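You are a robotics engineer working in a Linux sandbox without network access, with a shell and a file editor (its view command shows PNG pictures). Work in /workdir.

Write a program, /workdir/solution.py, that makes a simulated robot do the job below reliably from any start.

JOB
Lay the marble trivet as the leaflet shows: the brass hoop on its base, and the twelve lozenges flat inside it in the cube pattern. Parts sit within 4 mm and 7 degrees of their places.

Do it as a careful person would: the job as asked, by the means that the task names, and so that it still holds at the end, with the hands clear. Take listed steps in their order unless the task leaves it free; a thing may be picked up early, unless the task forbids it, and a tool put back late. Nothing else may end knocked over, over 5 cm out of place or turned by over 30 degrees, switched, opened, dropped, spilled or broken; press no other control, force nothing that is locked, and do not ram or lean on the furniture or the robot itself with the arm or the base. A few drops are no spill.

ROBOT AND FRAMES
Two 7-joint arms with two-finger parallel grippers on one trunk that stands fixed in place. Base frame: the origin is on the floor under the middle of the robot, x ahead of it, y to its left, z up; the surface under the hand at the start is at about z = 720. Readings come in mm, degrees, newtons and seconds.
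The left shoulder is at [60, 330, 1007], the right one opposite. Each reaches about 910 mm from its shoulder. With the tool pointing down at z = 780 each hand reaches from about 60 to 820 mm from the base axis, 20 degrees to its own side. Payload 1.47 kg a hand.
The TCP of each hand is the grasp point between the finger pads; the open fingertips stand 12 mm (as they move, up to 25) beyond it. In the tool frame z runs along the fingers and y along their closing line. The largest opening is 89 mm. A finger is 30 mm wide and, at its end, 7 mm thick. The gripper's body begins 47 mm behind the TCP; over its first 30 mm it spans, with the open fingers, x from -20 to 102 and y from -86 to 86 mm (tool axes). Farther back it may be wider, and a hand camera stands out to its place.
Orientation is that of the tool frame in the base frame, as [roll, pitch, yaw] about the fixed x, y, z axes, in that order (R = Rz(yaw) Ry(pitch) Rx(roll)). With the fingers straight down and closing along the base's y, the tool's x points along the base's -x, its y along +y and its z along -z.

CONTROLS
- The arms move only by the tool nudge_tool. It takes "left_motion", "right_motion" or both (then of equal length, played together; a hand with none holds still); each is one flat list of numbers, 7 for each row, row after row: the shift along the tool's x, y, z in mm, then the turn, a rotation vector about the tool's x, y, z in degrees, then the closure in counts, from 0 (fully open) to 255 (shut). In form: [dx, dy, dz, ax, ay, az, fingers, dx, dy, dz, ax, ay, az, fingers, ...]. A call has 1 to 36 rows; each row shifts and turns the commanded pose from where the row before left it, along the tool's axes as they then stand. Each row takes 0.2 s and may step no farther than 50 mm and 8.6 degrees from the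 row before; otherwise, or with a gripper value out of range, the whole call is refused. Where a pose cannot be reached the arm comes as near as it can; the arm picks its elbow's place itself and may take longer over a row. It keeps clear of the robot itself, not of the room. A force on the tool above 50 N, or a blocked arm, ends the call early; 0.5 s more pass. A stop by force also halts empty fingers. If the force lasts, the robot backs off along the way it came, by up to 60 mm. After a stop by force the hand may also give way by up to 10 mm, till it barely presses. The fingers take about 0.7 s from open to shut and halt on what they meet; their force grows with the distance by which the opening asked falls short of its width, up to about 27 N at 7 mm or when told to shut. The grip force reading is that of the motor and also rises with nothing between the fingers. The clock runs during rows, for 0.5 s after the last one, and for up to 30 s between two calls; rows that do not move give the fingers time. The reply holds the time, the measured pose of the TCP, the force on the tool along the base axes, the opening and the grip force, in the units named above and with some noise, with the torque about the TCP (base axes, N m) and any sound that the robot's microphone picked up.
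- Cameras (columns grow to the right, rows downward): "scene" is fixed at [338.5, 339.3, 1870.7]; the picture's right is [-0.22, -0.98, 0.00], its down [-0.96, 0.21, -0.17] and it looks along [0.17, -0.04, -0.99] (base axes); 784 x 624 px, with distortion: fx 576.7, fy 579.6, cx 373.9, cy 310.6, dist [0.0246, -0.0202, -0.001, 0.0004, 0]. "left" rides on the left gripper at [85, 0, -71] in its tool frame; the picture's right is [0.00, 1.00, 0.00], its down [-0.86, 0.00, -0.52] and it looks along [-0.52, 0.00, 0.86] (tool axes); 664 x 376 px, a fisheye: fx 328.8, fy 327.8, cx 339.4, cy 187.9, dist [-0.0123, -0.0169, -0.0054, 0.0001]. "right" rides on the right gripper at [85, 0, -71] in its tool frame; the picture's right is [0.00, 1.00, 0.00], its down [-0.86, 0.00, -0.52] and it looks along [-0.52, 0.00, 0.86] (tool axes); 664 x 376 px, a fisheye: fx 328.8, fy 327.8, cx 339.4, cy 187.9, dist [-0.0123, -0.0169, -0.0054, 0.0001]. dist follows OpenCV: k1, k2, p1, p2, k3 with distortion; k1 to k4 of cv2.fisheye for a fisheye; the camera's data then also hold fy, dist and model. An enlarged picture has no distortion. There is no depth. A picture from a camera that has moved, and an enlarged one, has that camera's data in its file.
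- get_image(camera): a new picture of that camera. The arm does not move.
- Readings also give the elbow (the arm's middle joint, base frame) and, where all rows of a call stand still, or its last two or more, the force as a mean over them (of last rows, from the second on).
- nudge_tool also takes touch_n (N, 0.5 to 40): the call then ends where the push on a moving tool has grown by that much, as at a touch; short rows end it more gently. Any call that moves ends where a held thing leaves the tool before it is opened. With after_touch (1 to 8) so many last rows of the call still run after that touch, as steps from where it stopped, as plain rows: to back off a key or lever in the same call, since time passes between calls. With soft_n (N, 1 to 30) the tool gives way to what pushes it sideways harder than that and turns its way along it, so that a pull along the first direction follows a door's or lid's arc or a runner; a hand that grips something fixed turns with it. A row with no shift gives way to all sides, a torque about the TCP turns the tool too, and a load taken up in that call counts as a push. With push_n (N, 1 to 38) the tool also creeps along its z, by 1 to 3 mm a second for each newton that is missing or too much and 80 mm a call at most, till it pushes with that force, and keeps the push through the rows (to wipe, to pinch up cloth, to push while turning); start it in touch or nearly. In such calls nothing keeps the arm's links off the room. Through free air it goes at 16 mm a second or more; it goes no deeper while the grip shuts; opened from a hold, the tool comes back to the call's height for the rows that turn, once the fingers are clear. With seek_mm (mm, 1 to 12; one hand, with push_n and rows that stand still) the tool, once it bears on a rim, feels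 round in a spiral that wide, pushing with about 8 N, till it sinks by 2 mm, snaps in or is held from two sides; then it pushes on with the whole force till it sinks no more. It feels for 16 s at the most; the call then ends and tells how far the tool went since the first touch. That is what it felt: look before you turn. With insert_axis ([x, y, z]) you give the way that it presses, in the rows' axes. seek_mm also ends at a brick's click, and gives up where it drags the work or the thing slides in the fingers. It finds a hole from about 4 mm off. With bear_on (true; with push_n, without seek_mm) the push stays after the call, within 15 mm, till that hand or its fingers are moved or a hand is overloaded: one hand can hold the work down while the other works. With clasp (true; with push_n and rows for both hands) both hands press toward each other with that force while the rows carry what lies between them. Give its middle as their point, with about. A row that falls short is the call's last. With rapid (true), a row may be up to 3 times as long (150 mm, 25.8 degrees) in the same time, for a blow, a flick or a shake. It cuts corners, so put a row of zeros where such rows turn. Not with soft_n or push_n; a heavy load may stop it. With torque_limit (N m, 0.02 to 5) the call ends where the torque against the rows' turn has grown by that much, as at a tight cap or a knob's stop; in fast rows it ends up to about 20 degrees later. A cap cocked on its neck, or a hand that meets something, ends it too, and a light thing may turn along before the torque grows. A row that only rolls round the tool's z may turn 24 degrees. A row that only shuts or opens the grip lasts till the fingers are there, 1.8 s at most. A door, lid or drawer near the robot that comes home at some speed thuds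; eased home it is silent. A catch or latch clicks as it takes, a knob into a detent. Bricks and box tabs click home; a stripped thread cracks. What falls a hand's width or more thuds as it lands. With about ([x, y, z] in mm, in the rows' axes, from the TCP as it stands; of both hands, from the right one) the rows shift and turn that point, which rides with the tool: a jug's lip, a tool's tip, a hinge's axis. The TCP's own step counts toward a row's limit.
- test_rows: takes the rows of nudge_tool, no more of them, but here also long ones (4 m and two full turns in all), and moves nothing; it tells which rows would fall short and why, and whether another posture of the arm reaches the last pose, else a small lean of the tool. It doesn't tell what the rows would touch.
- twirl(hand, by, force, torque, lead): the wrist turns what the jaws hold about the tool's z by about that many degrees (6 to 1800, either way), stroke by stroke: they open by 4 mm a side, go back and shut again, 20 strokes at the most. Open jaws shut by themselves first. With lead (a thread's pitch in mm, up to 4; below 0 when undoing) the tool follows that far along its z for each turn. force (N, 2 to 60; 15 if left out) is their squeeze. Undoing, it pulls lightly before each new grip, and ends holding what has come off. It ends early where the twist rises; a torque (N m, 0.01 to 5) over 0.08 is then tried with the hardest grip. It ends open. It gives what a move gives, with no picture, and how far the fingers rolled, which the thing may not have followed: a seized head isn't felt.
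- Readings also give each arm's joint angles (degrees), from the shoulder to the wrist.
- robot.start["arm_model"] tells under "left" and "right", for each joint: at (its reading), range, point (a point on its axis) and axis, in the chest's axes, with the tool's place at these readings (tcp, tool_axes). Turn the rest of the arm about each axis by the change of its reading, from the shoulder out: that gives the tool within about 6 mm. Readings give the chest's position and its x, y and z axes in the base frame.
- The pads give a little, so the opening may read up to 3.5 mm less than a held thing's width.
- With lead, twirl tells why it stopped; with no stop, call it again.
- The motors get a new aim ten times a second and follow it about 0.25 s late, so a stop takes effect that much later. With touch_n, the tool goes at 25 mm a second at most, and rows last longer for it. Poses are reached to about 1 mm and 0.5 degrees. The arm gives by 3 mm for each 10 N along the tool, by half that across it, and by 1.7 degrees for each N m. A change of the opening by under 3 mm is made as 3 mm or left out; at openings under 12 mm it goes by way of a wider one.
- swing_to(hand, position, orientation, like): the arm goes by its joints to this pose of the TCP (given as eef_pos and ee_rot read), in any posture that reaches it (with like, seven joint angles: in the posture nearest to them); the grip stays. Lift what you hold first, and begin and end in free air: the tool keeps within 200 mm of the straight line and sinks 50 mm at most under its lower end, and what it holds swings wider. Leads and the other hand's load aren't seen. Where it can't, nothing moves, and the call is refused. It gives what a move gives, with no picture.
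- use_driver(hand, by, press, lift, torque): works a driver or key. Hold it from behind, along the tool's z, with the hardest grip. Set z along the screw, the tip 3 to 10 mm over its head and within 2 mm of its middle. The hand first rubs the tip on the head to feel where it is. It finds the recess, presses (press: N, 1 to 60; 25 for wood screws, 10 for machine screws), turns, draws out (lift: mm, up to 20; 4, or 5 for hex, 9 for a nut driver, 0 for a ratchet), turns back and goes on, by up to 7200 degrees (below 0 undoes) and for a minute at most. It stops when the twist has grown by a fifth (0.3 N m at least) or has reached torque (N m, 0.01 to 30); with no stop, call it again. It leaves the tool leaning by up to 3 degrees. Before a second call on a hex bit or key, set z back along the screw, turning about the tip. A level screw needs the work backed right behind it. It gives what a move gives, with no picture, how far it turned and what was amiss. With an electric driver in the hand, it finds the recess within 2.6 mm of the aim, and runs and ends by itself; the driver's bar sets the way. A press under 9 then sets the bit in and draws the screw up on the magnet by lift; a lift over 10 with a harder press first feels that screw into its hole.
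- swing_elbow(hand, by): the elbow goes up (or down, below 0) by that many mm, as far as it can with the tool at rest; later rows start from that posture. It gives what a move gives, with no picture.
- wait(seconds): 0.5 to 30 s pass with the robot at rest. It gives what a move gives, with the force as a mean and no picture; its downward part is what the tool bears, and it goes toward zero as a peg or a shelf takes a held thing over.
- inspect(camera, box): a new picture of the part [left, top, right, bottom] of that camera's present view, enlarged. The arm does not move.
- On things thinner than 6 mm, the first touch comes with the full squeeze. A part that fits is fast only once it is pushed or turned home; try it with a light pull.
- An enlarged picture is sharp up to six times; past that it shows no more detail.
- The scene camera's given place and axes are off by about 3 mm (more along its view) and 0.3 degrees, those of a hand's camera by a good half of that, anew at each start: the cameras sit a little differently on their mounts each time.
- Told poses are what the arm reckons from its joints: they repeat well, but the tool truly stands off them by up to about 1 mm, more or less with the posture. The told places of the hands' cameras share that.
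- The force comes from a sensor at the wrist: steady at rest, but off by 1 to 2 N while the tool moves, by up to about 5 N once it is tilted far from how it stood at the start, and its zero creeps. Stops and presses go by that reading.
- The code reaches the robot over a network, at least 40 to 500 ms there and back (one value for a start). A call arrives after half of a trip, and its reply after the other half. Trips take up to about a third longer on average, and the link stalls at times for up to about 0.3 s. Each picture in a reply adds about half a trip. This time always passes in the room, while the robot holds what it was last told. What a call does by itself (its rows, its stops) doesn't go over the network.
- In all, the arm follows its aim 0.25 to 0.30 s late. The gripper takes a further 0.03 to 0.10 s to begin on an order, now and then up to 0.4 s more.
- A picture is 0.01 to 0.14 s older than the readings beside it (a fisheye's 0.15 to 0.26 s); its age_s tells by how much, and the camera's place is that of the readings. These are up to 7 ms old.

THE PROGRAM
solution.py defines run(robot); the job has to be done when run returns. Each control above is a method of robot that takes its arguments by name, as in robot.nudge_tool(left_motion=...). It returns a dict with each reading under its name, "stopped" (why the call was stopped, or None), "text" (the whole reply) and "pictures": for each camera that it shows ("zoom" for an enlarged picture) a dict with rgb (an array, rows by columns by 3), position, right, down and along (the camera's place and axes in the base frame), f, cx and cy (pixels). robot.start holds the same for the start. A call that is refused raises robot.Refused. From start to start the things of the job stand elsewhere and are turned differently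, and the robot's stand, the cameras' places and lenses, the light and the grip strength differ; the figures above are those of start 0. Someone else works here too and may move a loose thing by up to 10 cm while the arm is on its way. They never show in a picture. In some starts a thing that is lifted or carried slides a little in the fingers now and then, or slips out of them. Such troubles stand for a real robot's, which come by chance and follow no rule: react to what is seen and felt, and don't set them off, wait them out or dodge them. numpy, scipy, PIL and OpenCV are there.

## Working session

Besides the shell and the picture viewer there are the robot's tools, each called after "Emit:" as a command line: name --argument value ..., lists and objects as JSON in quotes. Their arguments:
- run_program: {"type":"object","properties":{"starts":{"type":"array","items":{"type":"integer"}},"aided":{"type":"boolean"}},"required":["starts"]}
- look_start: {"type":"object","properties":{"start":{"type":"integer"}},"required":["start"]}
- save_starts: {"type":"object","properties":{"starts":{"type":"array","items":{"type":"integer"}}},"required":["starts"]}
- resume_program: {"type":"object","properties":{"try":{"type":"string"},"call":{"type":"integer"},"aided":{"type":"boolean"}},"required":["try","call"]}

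Start 0 reads:
time_s: 0.0
left_eef_pos: [435.7, 470.2, 1066.0]
left_ee_rot: [-180.0, 0.0, 180.0]
left_wrist_force: [0.0, 0.0, 0.0]
left_wrist_torque: [0.0, 0.0, 0.0]
left_finger_gap: 88.8
left_grip_force: 0.0
left_joint angles: [-74.4, -22.9, 44.3, 116.0, 16.0, 81.2, 145.0]
left_elbow: [74.0, 244.1, 1292.1]
right_eef_pos: [461.7, -26.7, 958.2]
right_ee_rot: [180.0, 0.0, -180.0]
right_wrist_force: [0.0, 0.0, 0.0]
right_wrist_torque: [0.0, 0.0, 0.0]
right_finger_gap: 88.8
right_grip_force: 0.1
right_joint angles: [22.7, 7.1, 15.0, 110.1, -2.1, 63.1, -141.5]
right_elbow: [135.0, -284.2, 1290.9]
chest position: [0.0, 0.1, 1007.0]
chest axes: [[1.0, 0.0, 0.0], [0.0, 1.0, 0.0], [0.0, 0.0, 1.0]]
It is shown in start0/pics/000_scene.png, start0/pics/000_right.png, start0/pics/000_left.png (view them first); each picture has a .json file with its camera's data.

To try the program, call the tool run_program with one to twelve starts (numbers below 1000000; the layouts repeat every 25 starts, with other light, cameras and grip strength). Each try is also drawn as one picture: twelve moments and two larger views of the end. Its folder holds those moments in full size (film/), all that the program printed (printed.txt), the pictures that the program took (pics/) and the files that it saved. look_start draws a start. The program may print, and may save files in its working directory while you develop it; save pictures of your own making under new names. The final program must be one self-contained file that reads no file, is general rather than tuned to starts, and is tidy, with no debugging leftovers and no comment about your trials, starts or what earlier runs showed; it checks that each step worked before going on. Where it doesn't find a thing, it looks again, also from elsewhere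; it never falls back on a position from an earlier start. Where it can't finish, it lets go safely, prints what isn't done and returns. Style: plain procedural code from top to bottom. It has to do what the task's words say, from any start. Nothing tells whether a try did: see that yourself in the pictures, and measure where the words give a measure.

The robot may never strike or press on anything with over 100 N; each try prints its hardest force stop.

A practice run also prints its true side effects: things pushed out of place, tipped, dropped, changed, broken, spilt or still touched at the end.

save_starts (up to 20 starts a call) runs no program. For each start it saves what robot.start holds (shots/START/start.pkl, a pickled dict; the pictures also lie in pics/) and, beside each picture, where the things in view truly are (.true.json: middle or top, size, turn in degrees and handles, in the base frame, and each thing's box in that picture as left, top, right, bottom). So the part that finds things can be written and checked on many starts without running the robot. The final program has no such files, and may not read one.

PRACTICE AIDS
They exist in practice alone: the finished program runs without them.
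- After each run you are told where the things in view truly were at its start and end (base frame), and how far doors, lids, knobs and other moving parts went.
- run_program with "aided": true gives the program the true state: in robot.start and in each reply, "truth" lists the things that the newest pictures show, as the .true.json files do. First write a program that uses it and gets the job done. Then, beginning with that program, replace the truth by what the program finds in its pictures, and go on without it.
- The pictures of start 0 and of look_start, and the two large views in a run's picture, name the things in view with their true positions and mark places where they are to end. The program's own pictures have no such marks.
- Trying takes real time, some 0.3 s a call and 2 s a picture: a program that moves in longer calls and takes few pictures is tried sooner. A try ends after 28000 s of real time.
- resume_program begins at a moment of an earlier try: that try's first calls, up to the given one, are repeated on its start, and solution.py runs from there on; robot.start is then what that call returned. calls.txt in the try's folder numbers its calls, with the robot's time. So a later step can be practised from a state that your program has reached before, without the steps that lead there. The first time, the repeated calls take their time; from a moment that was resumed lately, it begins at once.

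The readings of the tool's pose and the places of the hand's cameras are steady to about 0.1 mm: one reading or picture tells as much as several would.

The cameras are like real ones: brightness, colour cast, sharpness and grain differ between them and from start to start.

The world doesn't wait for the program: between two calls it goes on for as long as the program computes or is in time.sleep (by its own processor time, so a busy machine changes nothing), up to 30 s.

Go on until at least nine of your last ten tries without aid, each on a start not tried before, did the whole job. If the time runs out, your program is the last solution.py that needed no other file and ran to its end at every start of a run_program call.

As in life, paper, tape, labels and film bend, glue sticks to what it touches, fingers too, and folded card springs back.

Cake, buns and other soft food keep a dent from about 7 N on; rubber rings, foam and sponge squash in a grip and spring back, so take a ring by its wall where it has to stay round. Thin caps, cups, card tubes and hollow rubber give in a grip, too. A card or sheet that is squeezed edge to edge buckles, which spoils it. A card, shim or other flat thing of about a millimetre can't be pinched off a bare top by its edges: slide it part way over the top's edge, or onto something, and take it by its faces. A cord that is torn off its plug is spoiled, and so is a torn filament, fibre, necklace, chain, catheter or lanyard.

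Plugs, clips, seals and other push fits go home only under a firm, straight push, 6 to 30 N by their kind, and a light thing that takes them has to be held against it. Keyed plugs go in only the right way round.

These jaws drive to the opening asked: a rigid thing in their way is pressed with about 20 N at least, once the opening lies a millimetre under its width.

```bash
cd /workdir; ls -laR . | head -50; for f in start0/pics/*.json; do echo $f; cat $f; echo; done; nproc; free -g; python3 -c "import cv2, scipy, numpy, sys; print(cv2.__version__, scipy.__version__, numpy.__version__, sys.version)"
```

```text
.:
total 16
drwxr-xr-x  4 agent agent 4096 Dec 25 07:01 .
drwxr-xr-x 22 root  root  4096 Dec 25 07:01 ..
drwxr-xr-x  2 agent agent 4096 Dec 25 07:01 pics
drwxr-xr-x  3 agent agent 4096 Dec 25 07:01 start0

./pics:
total 8
drwxr-xr-x 2 agent agent 4096 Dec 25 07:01 .
drwxr-xr-x 4 agent agent 4096 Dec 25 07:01 ..

./start0:
total 12
drwxr-xr-x 3 agent agent 4096 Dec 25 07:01 .
drwxr-xr-x 4 agent agent 4096 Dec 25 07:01 ..
drwxr-xr-x 2 agent agent 4096 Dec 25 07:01 pics

./start0/pics:
total 1188
drwxr-xr-x 2 agent agent   4096 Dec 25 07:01 .
drwxr-xr-x 3 agent agent   4096 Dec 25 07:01 ..
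-rw-r--r-- 1 agent agent    272 Jan  1  1970 000_left.json
-rw-r--r-- 1 agent agent 333732 Jan  1  1970 000_left.png
-rw-r--r-- 1 agent agent    269 Jan  1  1970 000_right.json
-rw-r--r-- 1 agent agent 298757 Jan  1  1970 000_right.png
-rw-r--r-- 1 agent agent    275 Jan  1  1970 000_scene.json
-rw-r--r-- 1 agent agent 559501 Jan  1  1970 000_scene.png
start0/pics/000_left.json
{"position": [350.6, 470.4, 1136.4], "right": [0.0009, 1.0, 0.0004], "down": [0.8552, -0.0009, 0.5181], "along": [0.5181, -0.0001, -0.8552], "f": 328.8, "cx": 339.4, "cy": 187.9, "fy": 327.8, "dist": [-0.0123, -0.0169, -0.0054, 0.0001], "model": "fisheye", "age_s": 0.246}
start0/pics/000_right.json
{"position": [377.1, -27.1, 1029.4], "right": [0.0001, 1.0, -0.0002], "down": [0.8559, 0.0, 0.5171], "along": [0.5171, -0.0002, -0.8559], "f": 328.8, "cx": 339.4, "cy": 187.9, "fy": 327.8, "dist": [-0.0123, -0.0169, -0.0054, 0.0001], "model": "fisheye", "age_s": 0.206}
start0/pics/000_scene.json
{"position": [338.5, 339.3, 1870.7], "right": [-0.2158, -0.9764, 0.0], "down": [-0.9619, 0.2126, -0.1721], "along": [0.1681, -0.0371, -0.9851], "f": 576.7, "cx": 373.9, "cy": 310.6, "fy": 579.6, "dist": [0.0246, -0.0202, -0.001, 0.0004, 0], "model": "radial", "age_s": 0.086}
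2
               total        used        free      shared  buff/cache   available
Mem:               3           0           3           0           0           3
Swap:              0           0           0
4.12.0 1.16.1 2.3.5 3.13.15 (main, Aug  5 2026, 12:25:43) [GCC 15.3.0]
```

View /workdir/start0/pics/000_scene.png

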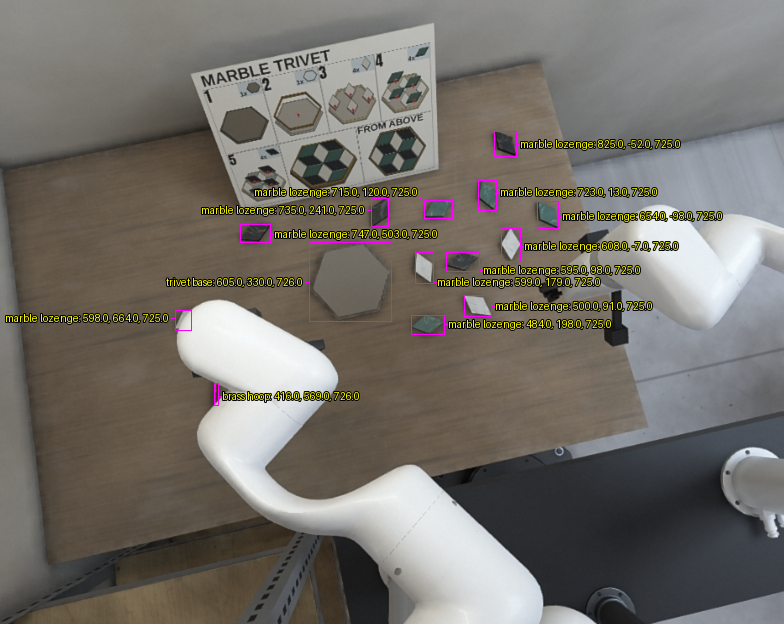

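View /workdir/start0/pics/000_right.png

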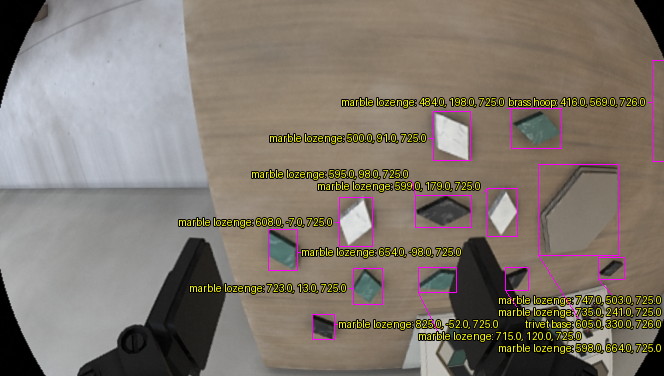

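View /workdir/start0/pics/000_left.png

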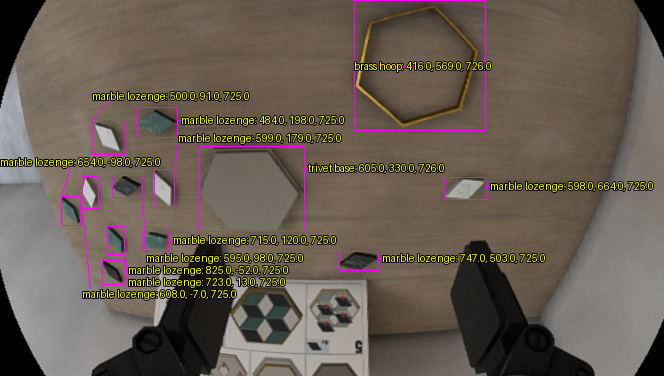

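Emit:
save_starts --starts '[0,1,2,3,4,5,6,7,8,9,10,11,12]'

```text
shots/0: start.pkl, pics/000_scene.true.json, pics/000_right.true.json, pics/000_left.true.json
shots/1: start.pkl, pics/000_scene.true.json, pics/000_right.true.json, pics/000_left.true.json
shots/2: start.pkl, pics/000_scene.true.json, pics/000_right.true.json, pics/000_left.true.json
shots/3: start.pkl, pics/000_scene.true.json, pics/000_right.true.json, pics/000_left.true.json
shots/4: start.pkl, pics/000_scene.true.json, pics/000_right.true.json, pics/000_left.true.json
shots/5: start.pkl, pics/000_scene.true.json, pics/000_right.true.json, pics/000_left.true.json
shots/6: start.pkl, pics/000_scene.true.json, pics/000_right.true.json, pics/000_left.true.json
shots/7: start.pkl, pics/000_scene.true.json, pics/000_right.true.json, pics/000_left.true.json
shots/8: start.pkl, pics/000_scene.true.json, pics/000_right.true.json, pics/000_left.true.json
shots/9: start.pkl, pics/000_scene.true.json, pics/000_right.true.json, pics/000_left.true.json
shots/10: start.pkl, pics/000_scene.true.json, pics/000_right.true.json, pics/000_left.true.json
shots/11: start.pkl, pics/000_scene.true.json, pics/000_right.true.json, pics/000_left.true.json
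shots/12: start.pkl, pics/000_scene.true.json, pics/000_right.true.json, pics/000_left.true.json
```

Emit:
look_start --start 1

```text
time_s: 0.0
left_eef_pos: [406.2, 345.9, 1048.0]
left_ee_rot: [-180.0, -0.2, 179.9]
left_wrist_force: [0.0, 0.0, 0.0]
left_wrist_torque: [0.0, 0.0, 0.0]
left_finger_gap: 88.9
left_grip_force: 0.2
left_joint angles: [-59.3, -38.0, 42.0, 127.0, 24.4, 83.9, 153.1]
left_elbow: [14.0, 183.0, 1262.1]
right_eef_pos: [501.7, 8.5, 1008.7]
right_ee_rot: [-180.0, 0.0, 180.0]
right_wrist_force: [0.0, 0.0, 0.0]
right_wrist_torque: [0.0, 0.0, 0.0]
right_finger_gap: 88.9
right_grip_force: 0.1
right_joint angles: [21.2, 16.5, 19.3, 90.1, -5.6, 74.3, -138.8]
right_elbow: [176.0, -267.1, 1274.0]
chest position: [-0.0, 0.0, 1006.9]
chest axes: [[1.0, -0.0002, 0.0], [0.0002, 1.0, 0.0], [0.0, 0.0, 1.0]]
pictures: runs/002_start1/pics/000_scene.png, runs/002_start1/pics/000_right.png, runs/002_start1/pics/000_left.png
```

Emit:
save_starts --starts '[13,14,15,16,17,18,19,20,21,22,23,24]'

```text
shots/13: start.pkl, pics/000_scene.true.json, pics/000_right.true.json, pics/000_left.true.json
shots/14: start.pkl, pics/000_scene.true.json, pics/000_right.true.json, pics/000_left.true.json
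shots/15: start.pkl, pics/000_scene.true.json, pics/000_right.true.json, pics/000_left.true.json
shots/16: start.pkl, pics/000_scene.true.json, pics/000_right.true.json, pics/000_left.true.json
shots/17: start.pkl, pics/000_scene.true.json, pics/000_right.true.json, pics/000_left.true.json
shots/18: start.pkl, pics/000_scene.true.json, pics/000_right.true.json, pics/000_left.true.json
shots/19: start.pkl, pics/000_scene.true.json, pics/000_right.true.json, pics/000_left.true.json
shots/20: start.pkl, pics/000_scene.true.json, pics/000_right.true.json, pics/000_left.true.json
shots/21: start.pkl, pics/000_scene.true.json, pics/000_right.true.json, pics/000_left.true.json
shots/22: start.pkl, pics/000_scene.true.json, pics/000_right.true.json, pics/000_left.true.json
shots/23: start.pkl, pics/000_scene.true.json, pics/000_right.true.json, pics/000_left.true.json
shots/24: start.pkl, pics/000_scene.true.json, pics/000_right.true.json, pics/000_left.true.json
```

```bash
cd /workdir; ls shots/0 shots/0/pics; cat shots/0/pics/000_scene.true.json; echo; python3 -c "
import pickle
d=pickle.load(open('shots/0/start.pkl','rb'))
for k,v in d.items():
    if k=='pictures':
        for c,p in v.items(): print(c,{a:(b if a!='rgb' else b.shape) for a,b in p.items()})
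    else: print(k,repr(v))
"
```

```text
shots/0:
pics
start.pkl

shots/0/pics:
000_left.json
000_left.png
000_left.true.json
000_right.json
000_right.png
000_right.true.json
000_scene.json
000_scene.png
000_scene.true.json
{"time_s": 0.0, "things": [{"name": "brass hoop", "centre": [416.0, 569.0, 726.0], "size": [168.0, 145.0, 13.0], "yaw": 109.0, "tilt": 0, "foot_top_z": [720.0, 733.0], "box": [214, 383, 218, 405]}, {"name": "marble lozenge", "centre": [654.0, -98.0, 725.0], "size": [68.0, 39.0, 10.0], "yaw": -159.0, "tilt": 0, "foot_top_z": [720.0, 730.0], "box": [537, 201, 558, 228]}, {"name": "marble lozenge", "centre": [500.0, 91.0, 725.0], "size": [68.0, 39.0, 10.0], "yaw": 40.0, "tilt": 0, "foot_top_z": [720.0, 730.0], "box": [464, 295, 491, 316]}, {"name": "marble lozenge", "centre": [825.0, -52.0, 725.0], "size": [68.0, 39.0, 10.0], "yaw": 25.0, "tilt": 0, "foot_top_z": [720.0, 730.0], "box": [494, 131, 516, 156]}, {"name": "marble lozenge", "centre": [484.0, 198.0, 725.0], "size": [68.0, 39.0, 10.0], "yaw": 87.0, "tilt": 0, "foot_top_z": [720.0, 730.0], "box": [411, 315, 444, 334]}, {"name": "marble lozenge", "centre": [599.0, 179.0, 725.0], "size": [68.0, 39.0, 10.0], "yaw": 11.0, "tilt": 0, "foot_top_z": [720.0, 730.0], "box": [415, 252, 433, 283]}, {"name": "marble lozenge", "centre": [747.0, 503.0, 725.0], "size": [68.0, 39.0, 10.0], "yaw": -76.0, "tilt": 0, "foot_top_z": [720.0, 730.0], "box": [240, 224, 270, 242]}, {"name": "marble lozenge", "centre": [608.0, -7.0, 725.0], "size": [68.0, 39.0, 10.0], "yaw": -14.0, "tilt": 0, "foot_top_z": [720.0, 730.0], "box": [501, 228, 520, 261]}, {"name": "marble lozenge", "centre": [735.0, 241.0, 725.0], "size": [68.0, 39.0, 10.0], "yaw": -38.0, "tilt": 0, "foot_top_z": [720.0, 730.0], "box": [371, 198, 388, 226]},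 {"name": "marble lozenge", "centre": [715.0, 120.0, 725.0], "size": [68.0, 39.0, 10.0], "yaw": -71.0, "tilt": 0, "foot_top_z": [720.0, 730.0], "box": [424, 200, 452, 218]}, {"name": "marble lozenge", "centre": [598.0, 664.0, 725.0], "size": [68.0, 39.0, 10.0], "yaw": -65.0, "tilt": 0, "foot_top_z": [720.0, 730.0], "box": [175, 310, 191, 330]}, {"name": "marble lozenge", "centre": [595.0, 98.0, 725.0], "size": [68.0, 39.0, 10.0], "yaw": -89.0, "tilt": 0, "foot_top_z": [720.0, 730.0], "box": [446, 252, 479, 271]}, {"name": "marble lozenge", "centre": [723.0, 13.0, 725.0], "size": [68.0, 39.0, 10.0], "yaw": -172.0, "tilt": 0, "foot_top_z": [720.0, 730.0], "box": [478, 180, 496, 210]}, {"name": "trivet base", "centre": [605.0, 330.0, 726.0], "size": [172.0, 149.0, 12.0], "yaw": -90.0, "tilt": 0, "foot_top_z": [720.0, 732.0], "box": [309, 242, 391, 321]}]}
stopped None
text 'time_s: 0.0\nleft_eef_pos: [435.7, 470.2, 1066.0]\nleft_ee_rot: [-180.0, 0.0, 180.0]\nleft_wrist_force: [0.0, 0.0, 0.0]\nleft_wrist_torque: [0.0, 0.0, 0.0]\nleft_finger_gap: 88.8\nleft_grip_force: 0.0\nleft_joint angles: [-74.4, -22.9, 44.3, 116.0, 16.0, 81.2, 145.0]\nleft_elbow: [74.0, 244.1, 1292.1]\nright_eef_pos: [461.7, -26.7, 958.2]\nright_ee_rot: [180.0, 0.0, -180.0]\nright_wrist_force: [0.0, 0.0, 0.0]\nright_wrist_torque: [0.0, 0.0, 0.0]\nright_finger_gap: 88.8\nright_grip_force: 0.1\nright_joint angles: [22.7, 7.1, 15.0, 110.1, -2.1, 63.1, -141.5]\nright_elbow: [135.0, -284.2, 1290.9]\nchest position: [0.0, 0.1, 1007.0]\nchest axes: [[1.0, 0.0, 0.0], [0.0, 1.0, 0.0], [0.0, 0.0, 1.0]]'
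time_s 0.0
left_eef_pos [435.7, 470.2, 1066.0]
left_ee_rot [-180.0, 0.0, 180.0]
left_wrist_force [0.0, 0.0, 0.0]
left_wrist_torque [0.0, 0.0, 0.0]
left_finger_gap 88.8
left_grip_force 0.0
left_joint angles [-74.4, -22.9, 44.3, 116.0, 16.0, 81.2, 145.0]
left_elbow [74.0, 244.1, 1292.1]
right_eef_pos [461.7, -26.7, 958.2]
right_ee_rot [180.0, 0.0, -180.0]
right_wrist_force [0.0, 0.0, 0.0]
right_wrist_torque [0.0, 0.0, 0.0]
right_finger_gap 88.8
right_grip_force 0.1
right_joint angles [22.7, 7.1, 15.0, 110.1, -2.1, 63.1, -141.5]
right_elbow [135.0, -284.2, 1290.9]
chest position [0.0, 0.1, 1007.0]
chest axes [[1.0, 0.0, 0.0], [0.0, 1.0, 0.0], [0.0, 0.0, 1.0]]
scene {'position': array([ 338.5,  339.3, 1870.7]), 'right': array([-0.2158, -0.9764,  0.    ]), 'down': array([-0.9619,  0.2126, -0.1721]), 'along': array([ 0.1681, -0.0371, -0.9851]), 'f': 576.7, 'cx': 373.9, 'cy': 310.6, 'fy': 579.6, 'dist': array([ 0.0246, -0.0202, -0.001 ,  0.0004,  0.    ]), 'model': 'radial', 'age_s': 0.086, 'rgb': (624, 784, 3)}
right {'position': array([ 377.1,  -27.1, 1029.4]), 'right': array([ 1.e-04,  1.e+00, -2.e-04]), 'down': array([0.8559, 0.    , 0.5171]), 'along': array([ 5.171e-01, -2.000e-04, -8.559e-01]), 'f': 328.8, 'cx': 339.4, 'cy': 187.9, 'fy': 327.8, 'dist': array([-0.0123, -0.0169, -0.0054,  0.0001]), 'model': 'fisheye', 'age_s': 0.206, 'rgb': (376, 664, 3)}
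left {'position': array([ 350.6,  470.4, 1136.4]), 'right': array([9.e-04, 1.e+00, 4.e-04]), 'down': array([ 0.8552, -0.0009,  0.5181]), 'along': array([ 5.181e-01, -1.000e-04, -8.552e-01]), 'f': 328.8, 'cx': 339.4, 'cy': 187.9, 'fy': 327.8, 'dist': array([-0.0123, -0.0169, -0.0054,  0.0001]), 'model': 'fisheye', 'age_s': 0.246, 'rgb': (376, 664, 3)}
arm_model {'left': {'at': [-74.39, -22.91, 44.32, 115.96, 15.98, 81.17, 145.03], 'range': [[-175.0, 175.0], [-116.0, 118.0], [-175.0, 175.0], [-3.0, 181.0], [-175.0, 175.0], [-95.0, 178.0], [-175.0, 175.0]], 'point': [[60.0, 330.0, 0.0], [60.0, 330.0, 0.0], [29.3, 220.2, 269.9], [74.0, 243.6, 284.5], [373.0, 426.4, 305.8], [373.0, 426.4, 305.8], [435.4, 470.0, 208.9]], 'axis': [[0.0, 0.0, -1.0], [-0.9631, 0.269, 0.0], [0.1047, 0.3749, -0.9211], [-0.516, 0.8123, 0.2719], [-0.8103, -0.5658, 0.1528], [-0.5725, 0.8199, -0.0001], [-0.0007, -0.0003, 1.0]], 'slides': [False, False, False, False, False, False, False], 'tcp': [435.5, 470.0, 59.1], 'tool_axes': [[-1.0, 0.0008, -0.0007], [0.0008, 1.0, 0.0003], [0.0007, 0.0003, -1.0]]}, 'right': {'at': [22.73, 7.12, 15.0, 110.12, -2.06, 63.06, -141.45], 'range': [[-175.0, 175.0], [-116.0, 118.0], [-175.0, 175.0], [-3.0, 181.0], [-175.0, 175.0], [-95.0, 178.0], [-175.0, 175.0]], 'point': [[60.0, -330.0, 0.0], [60.0, -330.0, 0.0], [93.5, -316.0, 290.7], [134.6, -284.0, 284.5], [402.5, -74.0, 198.1], [402.5, -74.0, 198.1], [461.9, -26.7, 101.0]], 'axis': [[0.0, 0.0, 1.0], [-0.3864, 0.9223, 0.0], [0.1143, 0.0479, 0.9923], [-0.6101, 0.7916, 0.0321], [0.6969, 0.5555, -0.4537], [-0.6233, 0.782, 0.0001], [-0.0006, -0.0003, -1.0]], 'slides': [False, False, False, False, False, False, False], 'tcp': [461.8, -26.7, -48.8], 'tool_axes': [[-1.0, -0.0001, 0.0006], [-0.0001, 1.0, -0.0003], [-0.0006, -0.0003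, -1.0]]}}
```

View /workdir/runs/002_start1/pics/000_scene.png

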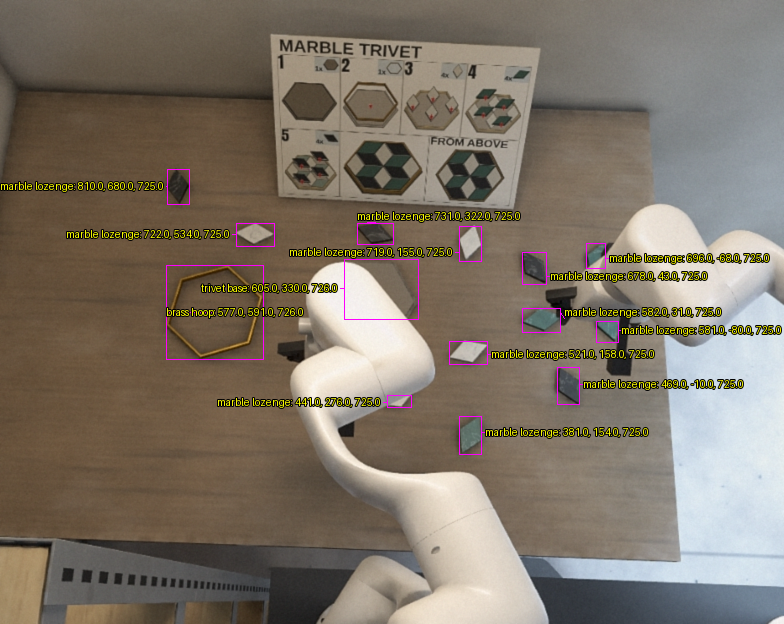

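```bash
cd /workdir; mkdir -p dev; cat > dev/summ.py <<'E'
import json,pickle,numpy as np,cv2
for s in range(25):
    th={}
    for c in ['scene','left','right']:
        for t in json.load(open(f'shots/{s}/pics/000_{c}.true.json'))['things']:
            th[(t['name'],tuple(t['centre']))]=t
    d=pickle.load(open(f'shots/{s}/start.pkl','rb'))
    print(s,len(th),'L',d['left_eef_pos'],'R',d['right_eef_pos'],'cam',d['pictures']['scene']['position'], d['chest position'])
    for k,t in th.items():
        if 'loz' not in k[0]: print('   ',t['name'],t['centre'],t['size'],t['yaw'],t['foot_top_z'])
    L=np.array([t['centre'] for k,t in th.items() if 'loz' in k[0]])
    D=np.linalg.norm(L[:,None]-L[None],axis=2)+np.eye(len(L))*1e3
    print('    loz',len(L),L.min(0),L.max(0),D.min().round(),set(tuple(t['size']) for k,t in th.items() if 'loz' in k[0]))
ims=[cv2.imread(f'shots/{s}/pics/000_scene.png') for s in range(25)]
for k in range(0,24,6):
    cv2.imwrite(f'dev/m{k}.png',np.vstack([np.hstack(ims[k:k+3]),np.hstack(ims[k+3:k+6])]))
E
python3 dev/summ.py
```

```text
0 14 L [435.7, 470.2, 1066.0] R [461.7, -26.7, 958.2] cam [ 338.5  339.3 1870.7] [0.0, 0.1, 1007.0]
    brass hoop [416.0, 569.0, 726.0] [168.0, 145.0, 13.0] 109.0 [720.0, 733.0]
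    trivet base [605.0, 330.0, 726.0] [172.0, 149.0, 12.0] -90.0 [720.0, 732.0]
    loz 12 [484. -98. 725.] [825. 664. 725.] 81.0 {(68.0, 39.0, 10.0)}
1 14 L [406.2, 345.9, 1048.0] R [501.7, 8.5, 1008.7] cam [ 119.9  310.2 2138. ] [-0.0, 0.0, 1006.9]
    brass hoop [577.0, 591.0, 726.0] [168.0, 145.0, 13.0] -71.0 [720.0, 733.0]
    trivet base [605.0, 330.0, 726.0] [172.0, 149.0, 12.0] -90.0 [720.0, 732.0]
    loz 12 [381. -80. 725.] [810. 680. 725.] 97.0 {(68.0, 39.0, 10.0)}
2 14 L [317.7, 414.7, 996.5] R [494.2, -22.0, 1052.3] cam [ 152.   392.6 2084.9] [0.1, 0.1, 1006.9]
    brass hoop [570.0, 532.0, 726.0] [168.0, 145.0, 13.0] -105.0 [720.0, 733.0]
    trivet base [605.0, 330.0, 726.0] [172.0, 149.0, 12.0] -90.0 [720.0, 732.0]
    loz 12 [424. -43. 725.] [752. 639. 725.] 100.0 {(68.0, 39.0, 10.0)}
3 14 L [430.0, 475.5, 1022.6] R [462.6, 26.6, 964.6] cam [  64.9 -552.1 1042.3] [-0.1, 0.1, 1007.0]
    brass hoop [454.0, 556.0, 726.0] [168.0, 145.0, 13.0] 141.0 [720.0, 733.0]
    trivet base [605.0, 330.0, 726.0] [172.0, 149.0, 12.0] -90.0 [720.0, 732.0]
    loz 12 [ 306. -105.  725.] [849. 656. 725.] 77.0 {(68.0, 39.0, 10.0)}
4 14 L [448.3, 457.7, 1022.9] R [546.4, -55.8, 1031.7] cam [ 271.   123.3 1763.3] [0.1, -0.0, 1006.9]
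    brass hoop [548.0, 639.0, 726.0] [168.0, 145.0, 13.0] 161.0 [720.0, 733.0]
    trivet base [605.0, 330.0, 726.0] [172.0, 149.0, 12.0] -90.0 [720.0, 732.0]
    loz 12 [ 340. -106.  725.] [819. 670. 725.] 107.0 {(68.0, 39.0, 10.0)}
5 14 L [443.5, 462.5, 985.2] R [460.5, -47.5, 994.1] cam [ 299.2  102.1 1744.1] [0.2, 0.1, 1006.9]
    brass hoop [594.0, 522.0, 726.0] [168.0, 145.0, 13.0] 85.0 [720.0, 733.0]
    trivet base [605.0, 330.0, 726.0] [172.0, 149.0, 12.0] -90.0 [720.0, 732.0]
    loz 12 [411. -20. 725.] [838. 611. 725.] 84.0 {(68.0, 39.0, 10.0)}
6 14 L [357.8, 425.9, 981.4] R [443.2, -447.2, 1049.2] cam [ 202.8  -35.8 1922. ] [-0.0, -0.1, 1007.0]
    brass hoop [593.0, 676.0, 726.0] [168.0, 145.0, 13.0] -132.0 [720.0, 733.0]
    trivet base [605.0, 330.0, 726.0] [172.0, 149.0, 12.0] -90.0 [720.0, 732.0]
    loz 12 [ 377. -114.  725.] [860. 584. 725.] 76.0 {(68.0, 39.0, 10.0)}
7 14 L [458.8, 447.3, 997.8] R [459.8, 49.1, 1024.5] cam [ 337.6  465.8 1793. ] [0.1, -0.1, 1007.0]
    brass hoop [432.0, 608.0, 726.0] [168.0, 145.0, 13.0] 78.0 [720.0, 733.0]
    trivet base [605.0, 330.0, 726.0] [172.0, 149.0, 12.0] -90.0 [720.0, 732.0]
    loz 12 [465. -92. 725.] [778. 593. 725.] 75.0 {(68.0, 39.0, 10.0)}
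8 14 L [415.3, 487.0, 1065.9] R [462.2, 24.9, 1019.6] cam [ 403.4  473.5 1801.1] [0.1, 0.0, 1006.9]
    brass hoop [594.0, 604.0, 726.0] [168.0, 145.0, 13.0] -9.0 [720.0, 733.0]
    trivet base [655.0, 330.0, 726.0] [172.0, 149.0, 12.0] -90.0 [720.0, 732.0]
    loz 12 [ 420. -100.  725.] [793. 614. 725.] 91.0 {(68.0, 39.0, 10.0)}
9 14 L [449.5, 457.1, 1026.8] R [462.2, 21.5, 1001.6] cam [ 320.2  327.4 1868.6] [-0.1, 0.1, 1007.2]
    brass hoop [526.0, 635.0, 726.0] [168.0, 145.0, 13.0] -41.0 [720.0, 733.0]
    trivet base [605.0, 330.0, 726.0] [172.0, 149.0, 12.0] -90.0 [720.0, 732.0]
    loz 12 [420. -90. 725.] [804. 737. 725.] 82.0 {(68.0, 39.0, 10.0)}
10 14 L [434.5, 464.9, 1065.8] R [462.8, 10.9, 996.1] cam [ 126.   115.9 1804.7] [0.1, -0.0, 1006.9]
    brass hoop [461.0, 591.0, 726.0] [168.0, 145.0, 13.0] 18.0 [720.0, 733.0]
    trivet base [605.0, 330.0, 726.0] [172.0, 149.0, 12.0] -90.0 [720.0, 732.0]
    loz 12 [368. -28. 725.] [787. 503. 725.] 86.0 {(68.0, 39.0, 10.0)}
11 14 L [438.5, 425.5, 987.6] R [507.2, -34.8, 960.5] cam [ 148.8  549.5 2092.3] [-0.0, 0.1, 1006.9]
    brass hoop [457.0, 550.0, 726.0] [168.0, 145.0, 13.0] -88.0 [720.0, 733.0]
    trivet base [605.0, 330.0, 726.0] [172.0, 149.0, 12.0] -90.0 [720.0, 732.0]
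    loz 12 [279. -80. 725.] [741. 632. 725.] 80.0 {(68.0, 39.0, 10.0)}
12 14 L [334.6, 440.5, 1003.6] R [556.4, -471.4, 962.9] cam [ 100.8 -132.8 1947. ] [-0.1, -0.0, 1006.9]
    brass hoop [495.0, 556.0, 726.0] [168.0, 145.0, 13.0] 50.0 [720.0, 733.0]
    trivet base [605.0, 330.0, 726.0] [172.0, 149.0, 12.0] -90.0 [720.0, 732.0]
    loz 12 [316. -44. 725.] [860. 618. 725.] 86.0 {(68.0, 39.0, 10.0)}
13 14 L [474.1, 430.6, 984.7] R [545.2, -90.5, 1014.6] cam [ 109.   494.9 2076.9] [0.2, -0.1, 1007.1]
    brass hoop [580.0, 606.0, 726.0] [168.0, 145.0, 13.0] 86.0 [720.0, 733.0]
    trivet base [655.0, 330.0, 726.0] [172.0, 149.0, 12.0] -90.0 [720.0, 732.0]
    loz 12 [ 413. -105.  725.] [836. 618. 725.] 79.0 {(68.0, 39.0, 10.0)}
14 14 L [424.6, 446.7, 1034.7] R [390.9, 32.7, 1056.8] cam [ 403.9  279.1 1823.6] [0.1, -0.1, 1006.9]
    brass hoop [568.0, 625.0, 726.0] [168.0, 145.0, 13.0] 137.0 [720.0, 733.0]
    trivet base [655.0, 380.0, 726.0] [172.0, 149.0, 12.0] -90.0 [720.0, 732.0]
    loz 12 [393. -29. 725.] [800. 739. 725.] 99.0 {(68.0, 39.0, 10.0)}
15 14 L [475.6, 429.4, 1025.9] R [537.4, -13.6, 1031.8] cam [ 347.   430.  1862.7] [0.2, -0.0, 1007.0]
    brass hoop [415.0, 438.0, 726.0] [168.0, 145.0, 13.0] 111.0 [720.0, 733.0]
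    trivet base [605.0, 330.0, 726.0] [172.0, 149.0, 12.0] -90.0 [720.0, 732.0]
    loz 12 [342. -56. 725.] [767. 663. 725.] 77.0 {(68.0, 39.0, 10.0)}
16 14 L [406.9, 495.0, 1042.4] R [463.0, 23.1, 1025.8] cam [ 288.3  383.7 1865.4] [-0.0, 0.1, 1007.0]
    brass hoop [644.0, 670.0, 726.0] [168.0, 145.0, 13.0] 155.0 [720.0, 733.0]
    trivet base [605.0, 330.0, 726.0] [172.0, 149.0, 12.0] -90.0 [720.0, 732.0]
    loz 12 [378. -89. 725.] [770. 501. 725.] 85.0 {(68.0, 39.0, 10.0)}
17 14 L [400.2, 432.6, 1055.7] R [462.4, -21.8, 967.6] cam [ 119.1  416.8 2057.3] [-0.1, 0.2, 1006.9]
    brass hoop [531.0, 560.0, 726.0] [168.0, 145.0, 13.0] 17.0 [720.0, 733.0]
    trivet base [605.0, 330.0, 726.0] [172.0, 149.0, 12.0] -90.0 [720.0, 732.0]
    loz 12 [345. -36. 725.] [750. 550. 725.] 82.0 {(68.0, 39.0, 10.0)}
18 14 L [444.0, 462.9, 1062.5] R [463.1, -1.0, 1049.6] cam [ 346.2  342.8 1815.4] [0.1, -0.1, 1007.0]
    brass hoop [439.0, 603.0, 726.0] [168.0, 145.0, 13.0] 40.0 [720.0, 733.0]
    trivet base [605.0, 330.0, 726.0] [172.0, 149.0, 12.0] -90.0 [720.0, 732.0]
    loz 12 [360. -83. 725.] [776. 591. 725.] 88.0 {(68.0, 39.0, 10.0)}
19 14 L [434.1, 431.0, 1066.2] R [462.7, -11.0, 962.9] cam [  80.2  344.5 2127.9] [-0.0, 0.1, 1006.9]
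    brass hoop [509.0, 583.0, 726.0] [168.0, 145.0, 13.0] -108.0 [720.0, 733.0]
    trivet base [605.0, 330.0, 726.0] [172.0, 149.0, 12.0] -90.0 [720.0, 732.0]
    loz 12 [420. -72. 725.] [771. 614. 725.] 83.0 {(68.0, 39.0, 10.0)}
20 14 L [365.6, 459.3, 1010.9] R [461.4, 33.0, 971.7] cam [ 381.3  321.2 1775.1] [0.0, 0.0, 1007.1]
    brass hoop [547.0, 590.0, 726.0] [168.0, 145.0, 13.0] -177.0 [720.0, 733.0]
    trivet base [605.0, 330.0, 726.0] [172.0, 149.0, 12.0] -90.0 [720.0, 732.0]
    loz 12 [353. -44. 725.] [793. 623. 725.] 93.0 {(68.0, 39.0, 10.0)}
21 14 L [380.0, 481.3, 1066.4] R [461.5, 35.6, 1004.6] cam [ 319.8  404.2 1808.8] [0.0, 0.1, 1007.0]
    brass hoop [518.0, 636.0, 726.0] [168.0, 145.0, 13.0] -107.0 [720.0, 733.0]
    trivet base [605.0, 330.0, 726.0] [172.0, 149.0, 12.0] -90.0 [720.0, 732.0]
    loz 12 [370. -39. 725.] [800. 640. 725.] 88.0 {(68.0, 39.0, 10.0)}
22 14 L [398.9, 323.9, 1065.8] R [506.8, 1.0, 982.1] cam [ 304.3  136.2 1846.4] [-0.1, -0.1, 1007.1]
    brass hoop [560.0, 572.0, 726.0] [168.0, 145.0, 13.0] -34.0 [720.0, 733.0]
    trivet base [605.0, 330.0, 726.0] [172.0, 149.0, 12.0] -90.0 [720.0, 732.0]
    loz 12 [ 381. -104.  725.] [800. 662. 725.] 71.0 {(68.0, 39.0, 10.0)}
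23 14 L [466.5, 413.8, 1065.4] R [461.9, -0.2, 980.4] cam [ 375.   347.6 1794.9] [-0.1, -0.0, 1007.2]
    brass hoop [528.0, 601.0, 726.0] [168.0, 145.0, 13.0] 161.0 [720.0, 733.0]
    trivet base [605.0, 330.0, 726.0] [172.0, 149.0, 12.0] -90.0 [720.0, 732.0]
    loz 12 [381. -68. 725.] [785. 642. 725.] 83.0 {(68.0, 39.0, 10.0)}
24 14 L [415.4, 487.8, 1063.9] R [459.7, 54.9, 1038.6] cam [ 256.2 -595.  1710.6] [-0.1, -0.1, 1007.0]
    brass hoop [542.0, 662.0, 726.0] [168.0, 145.0, 13.0] -140.0 [720.0, 733.0]
    trivet base [655.0, 380.0, 726.0] [172.0, 149.0, 12.0] -90.0 [720.0, 732.0]
    loz 12 [388. -15. 725.] [793. 736. 725.] 94.0 {(68.0, 39.0, 10.0)}
```

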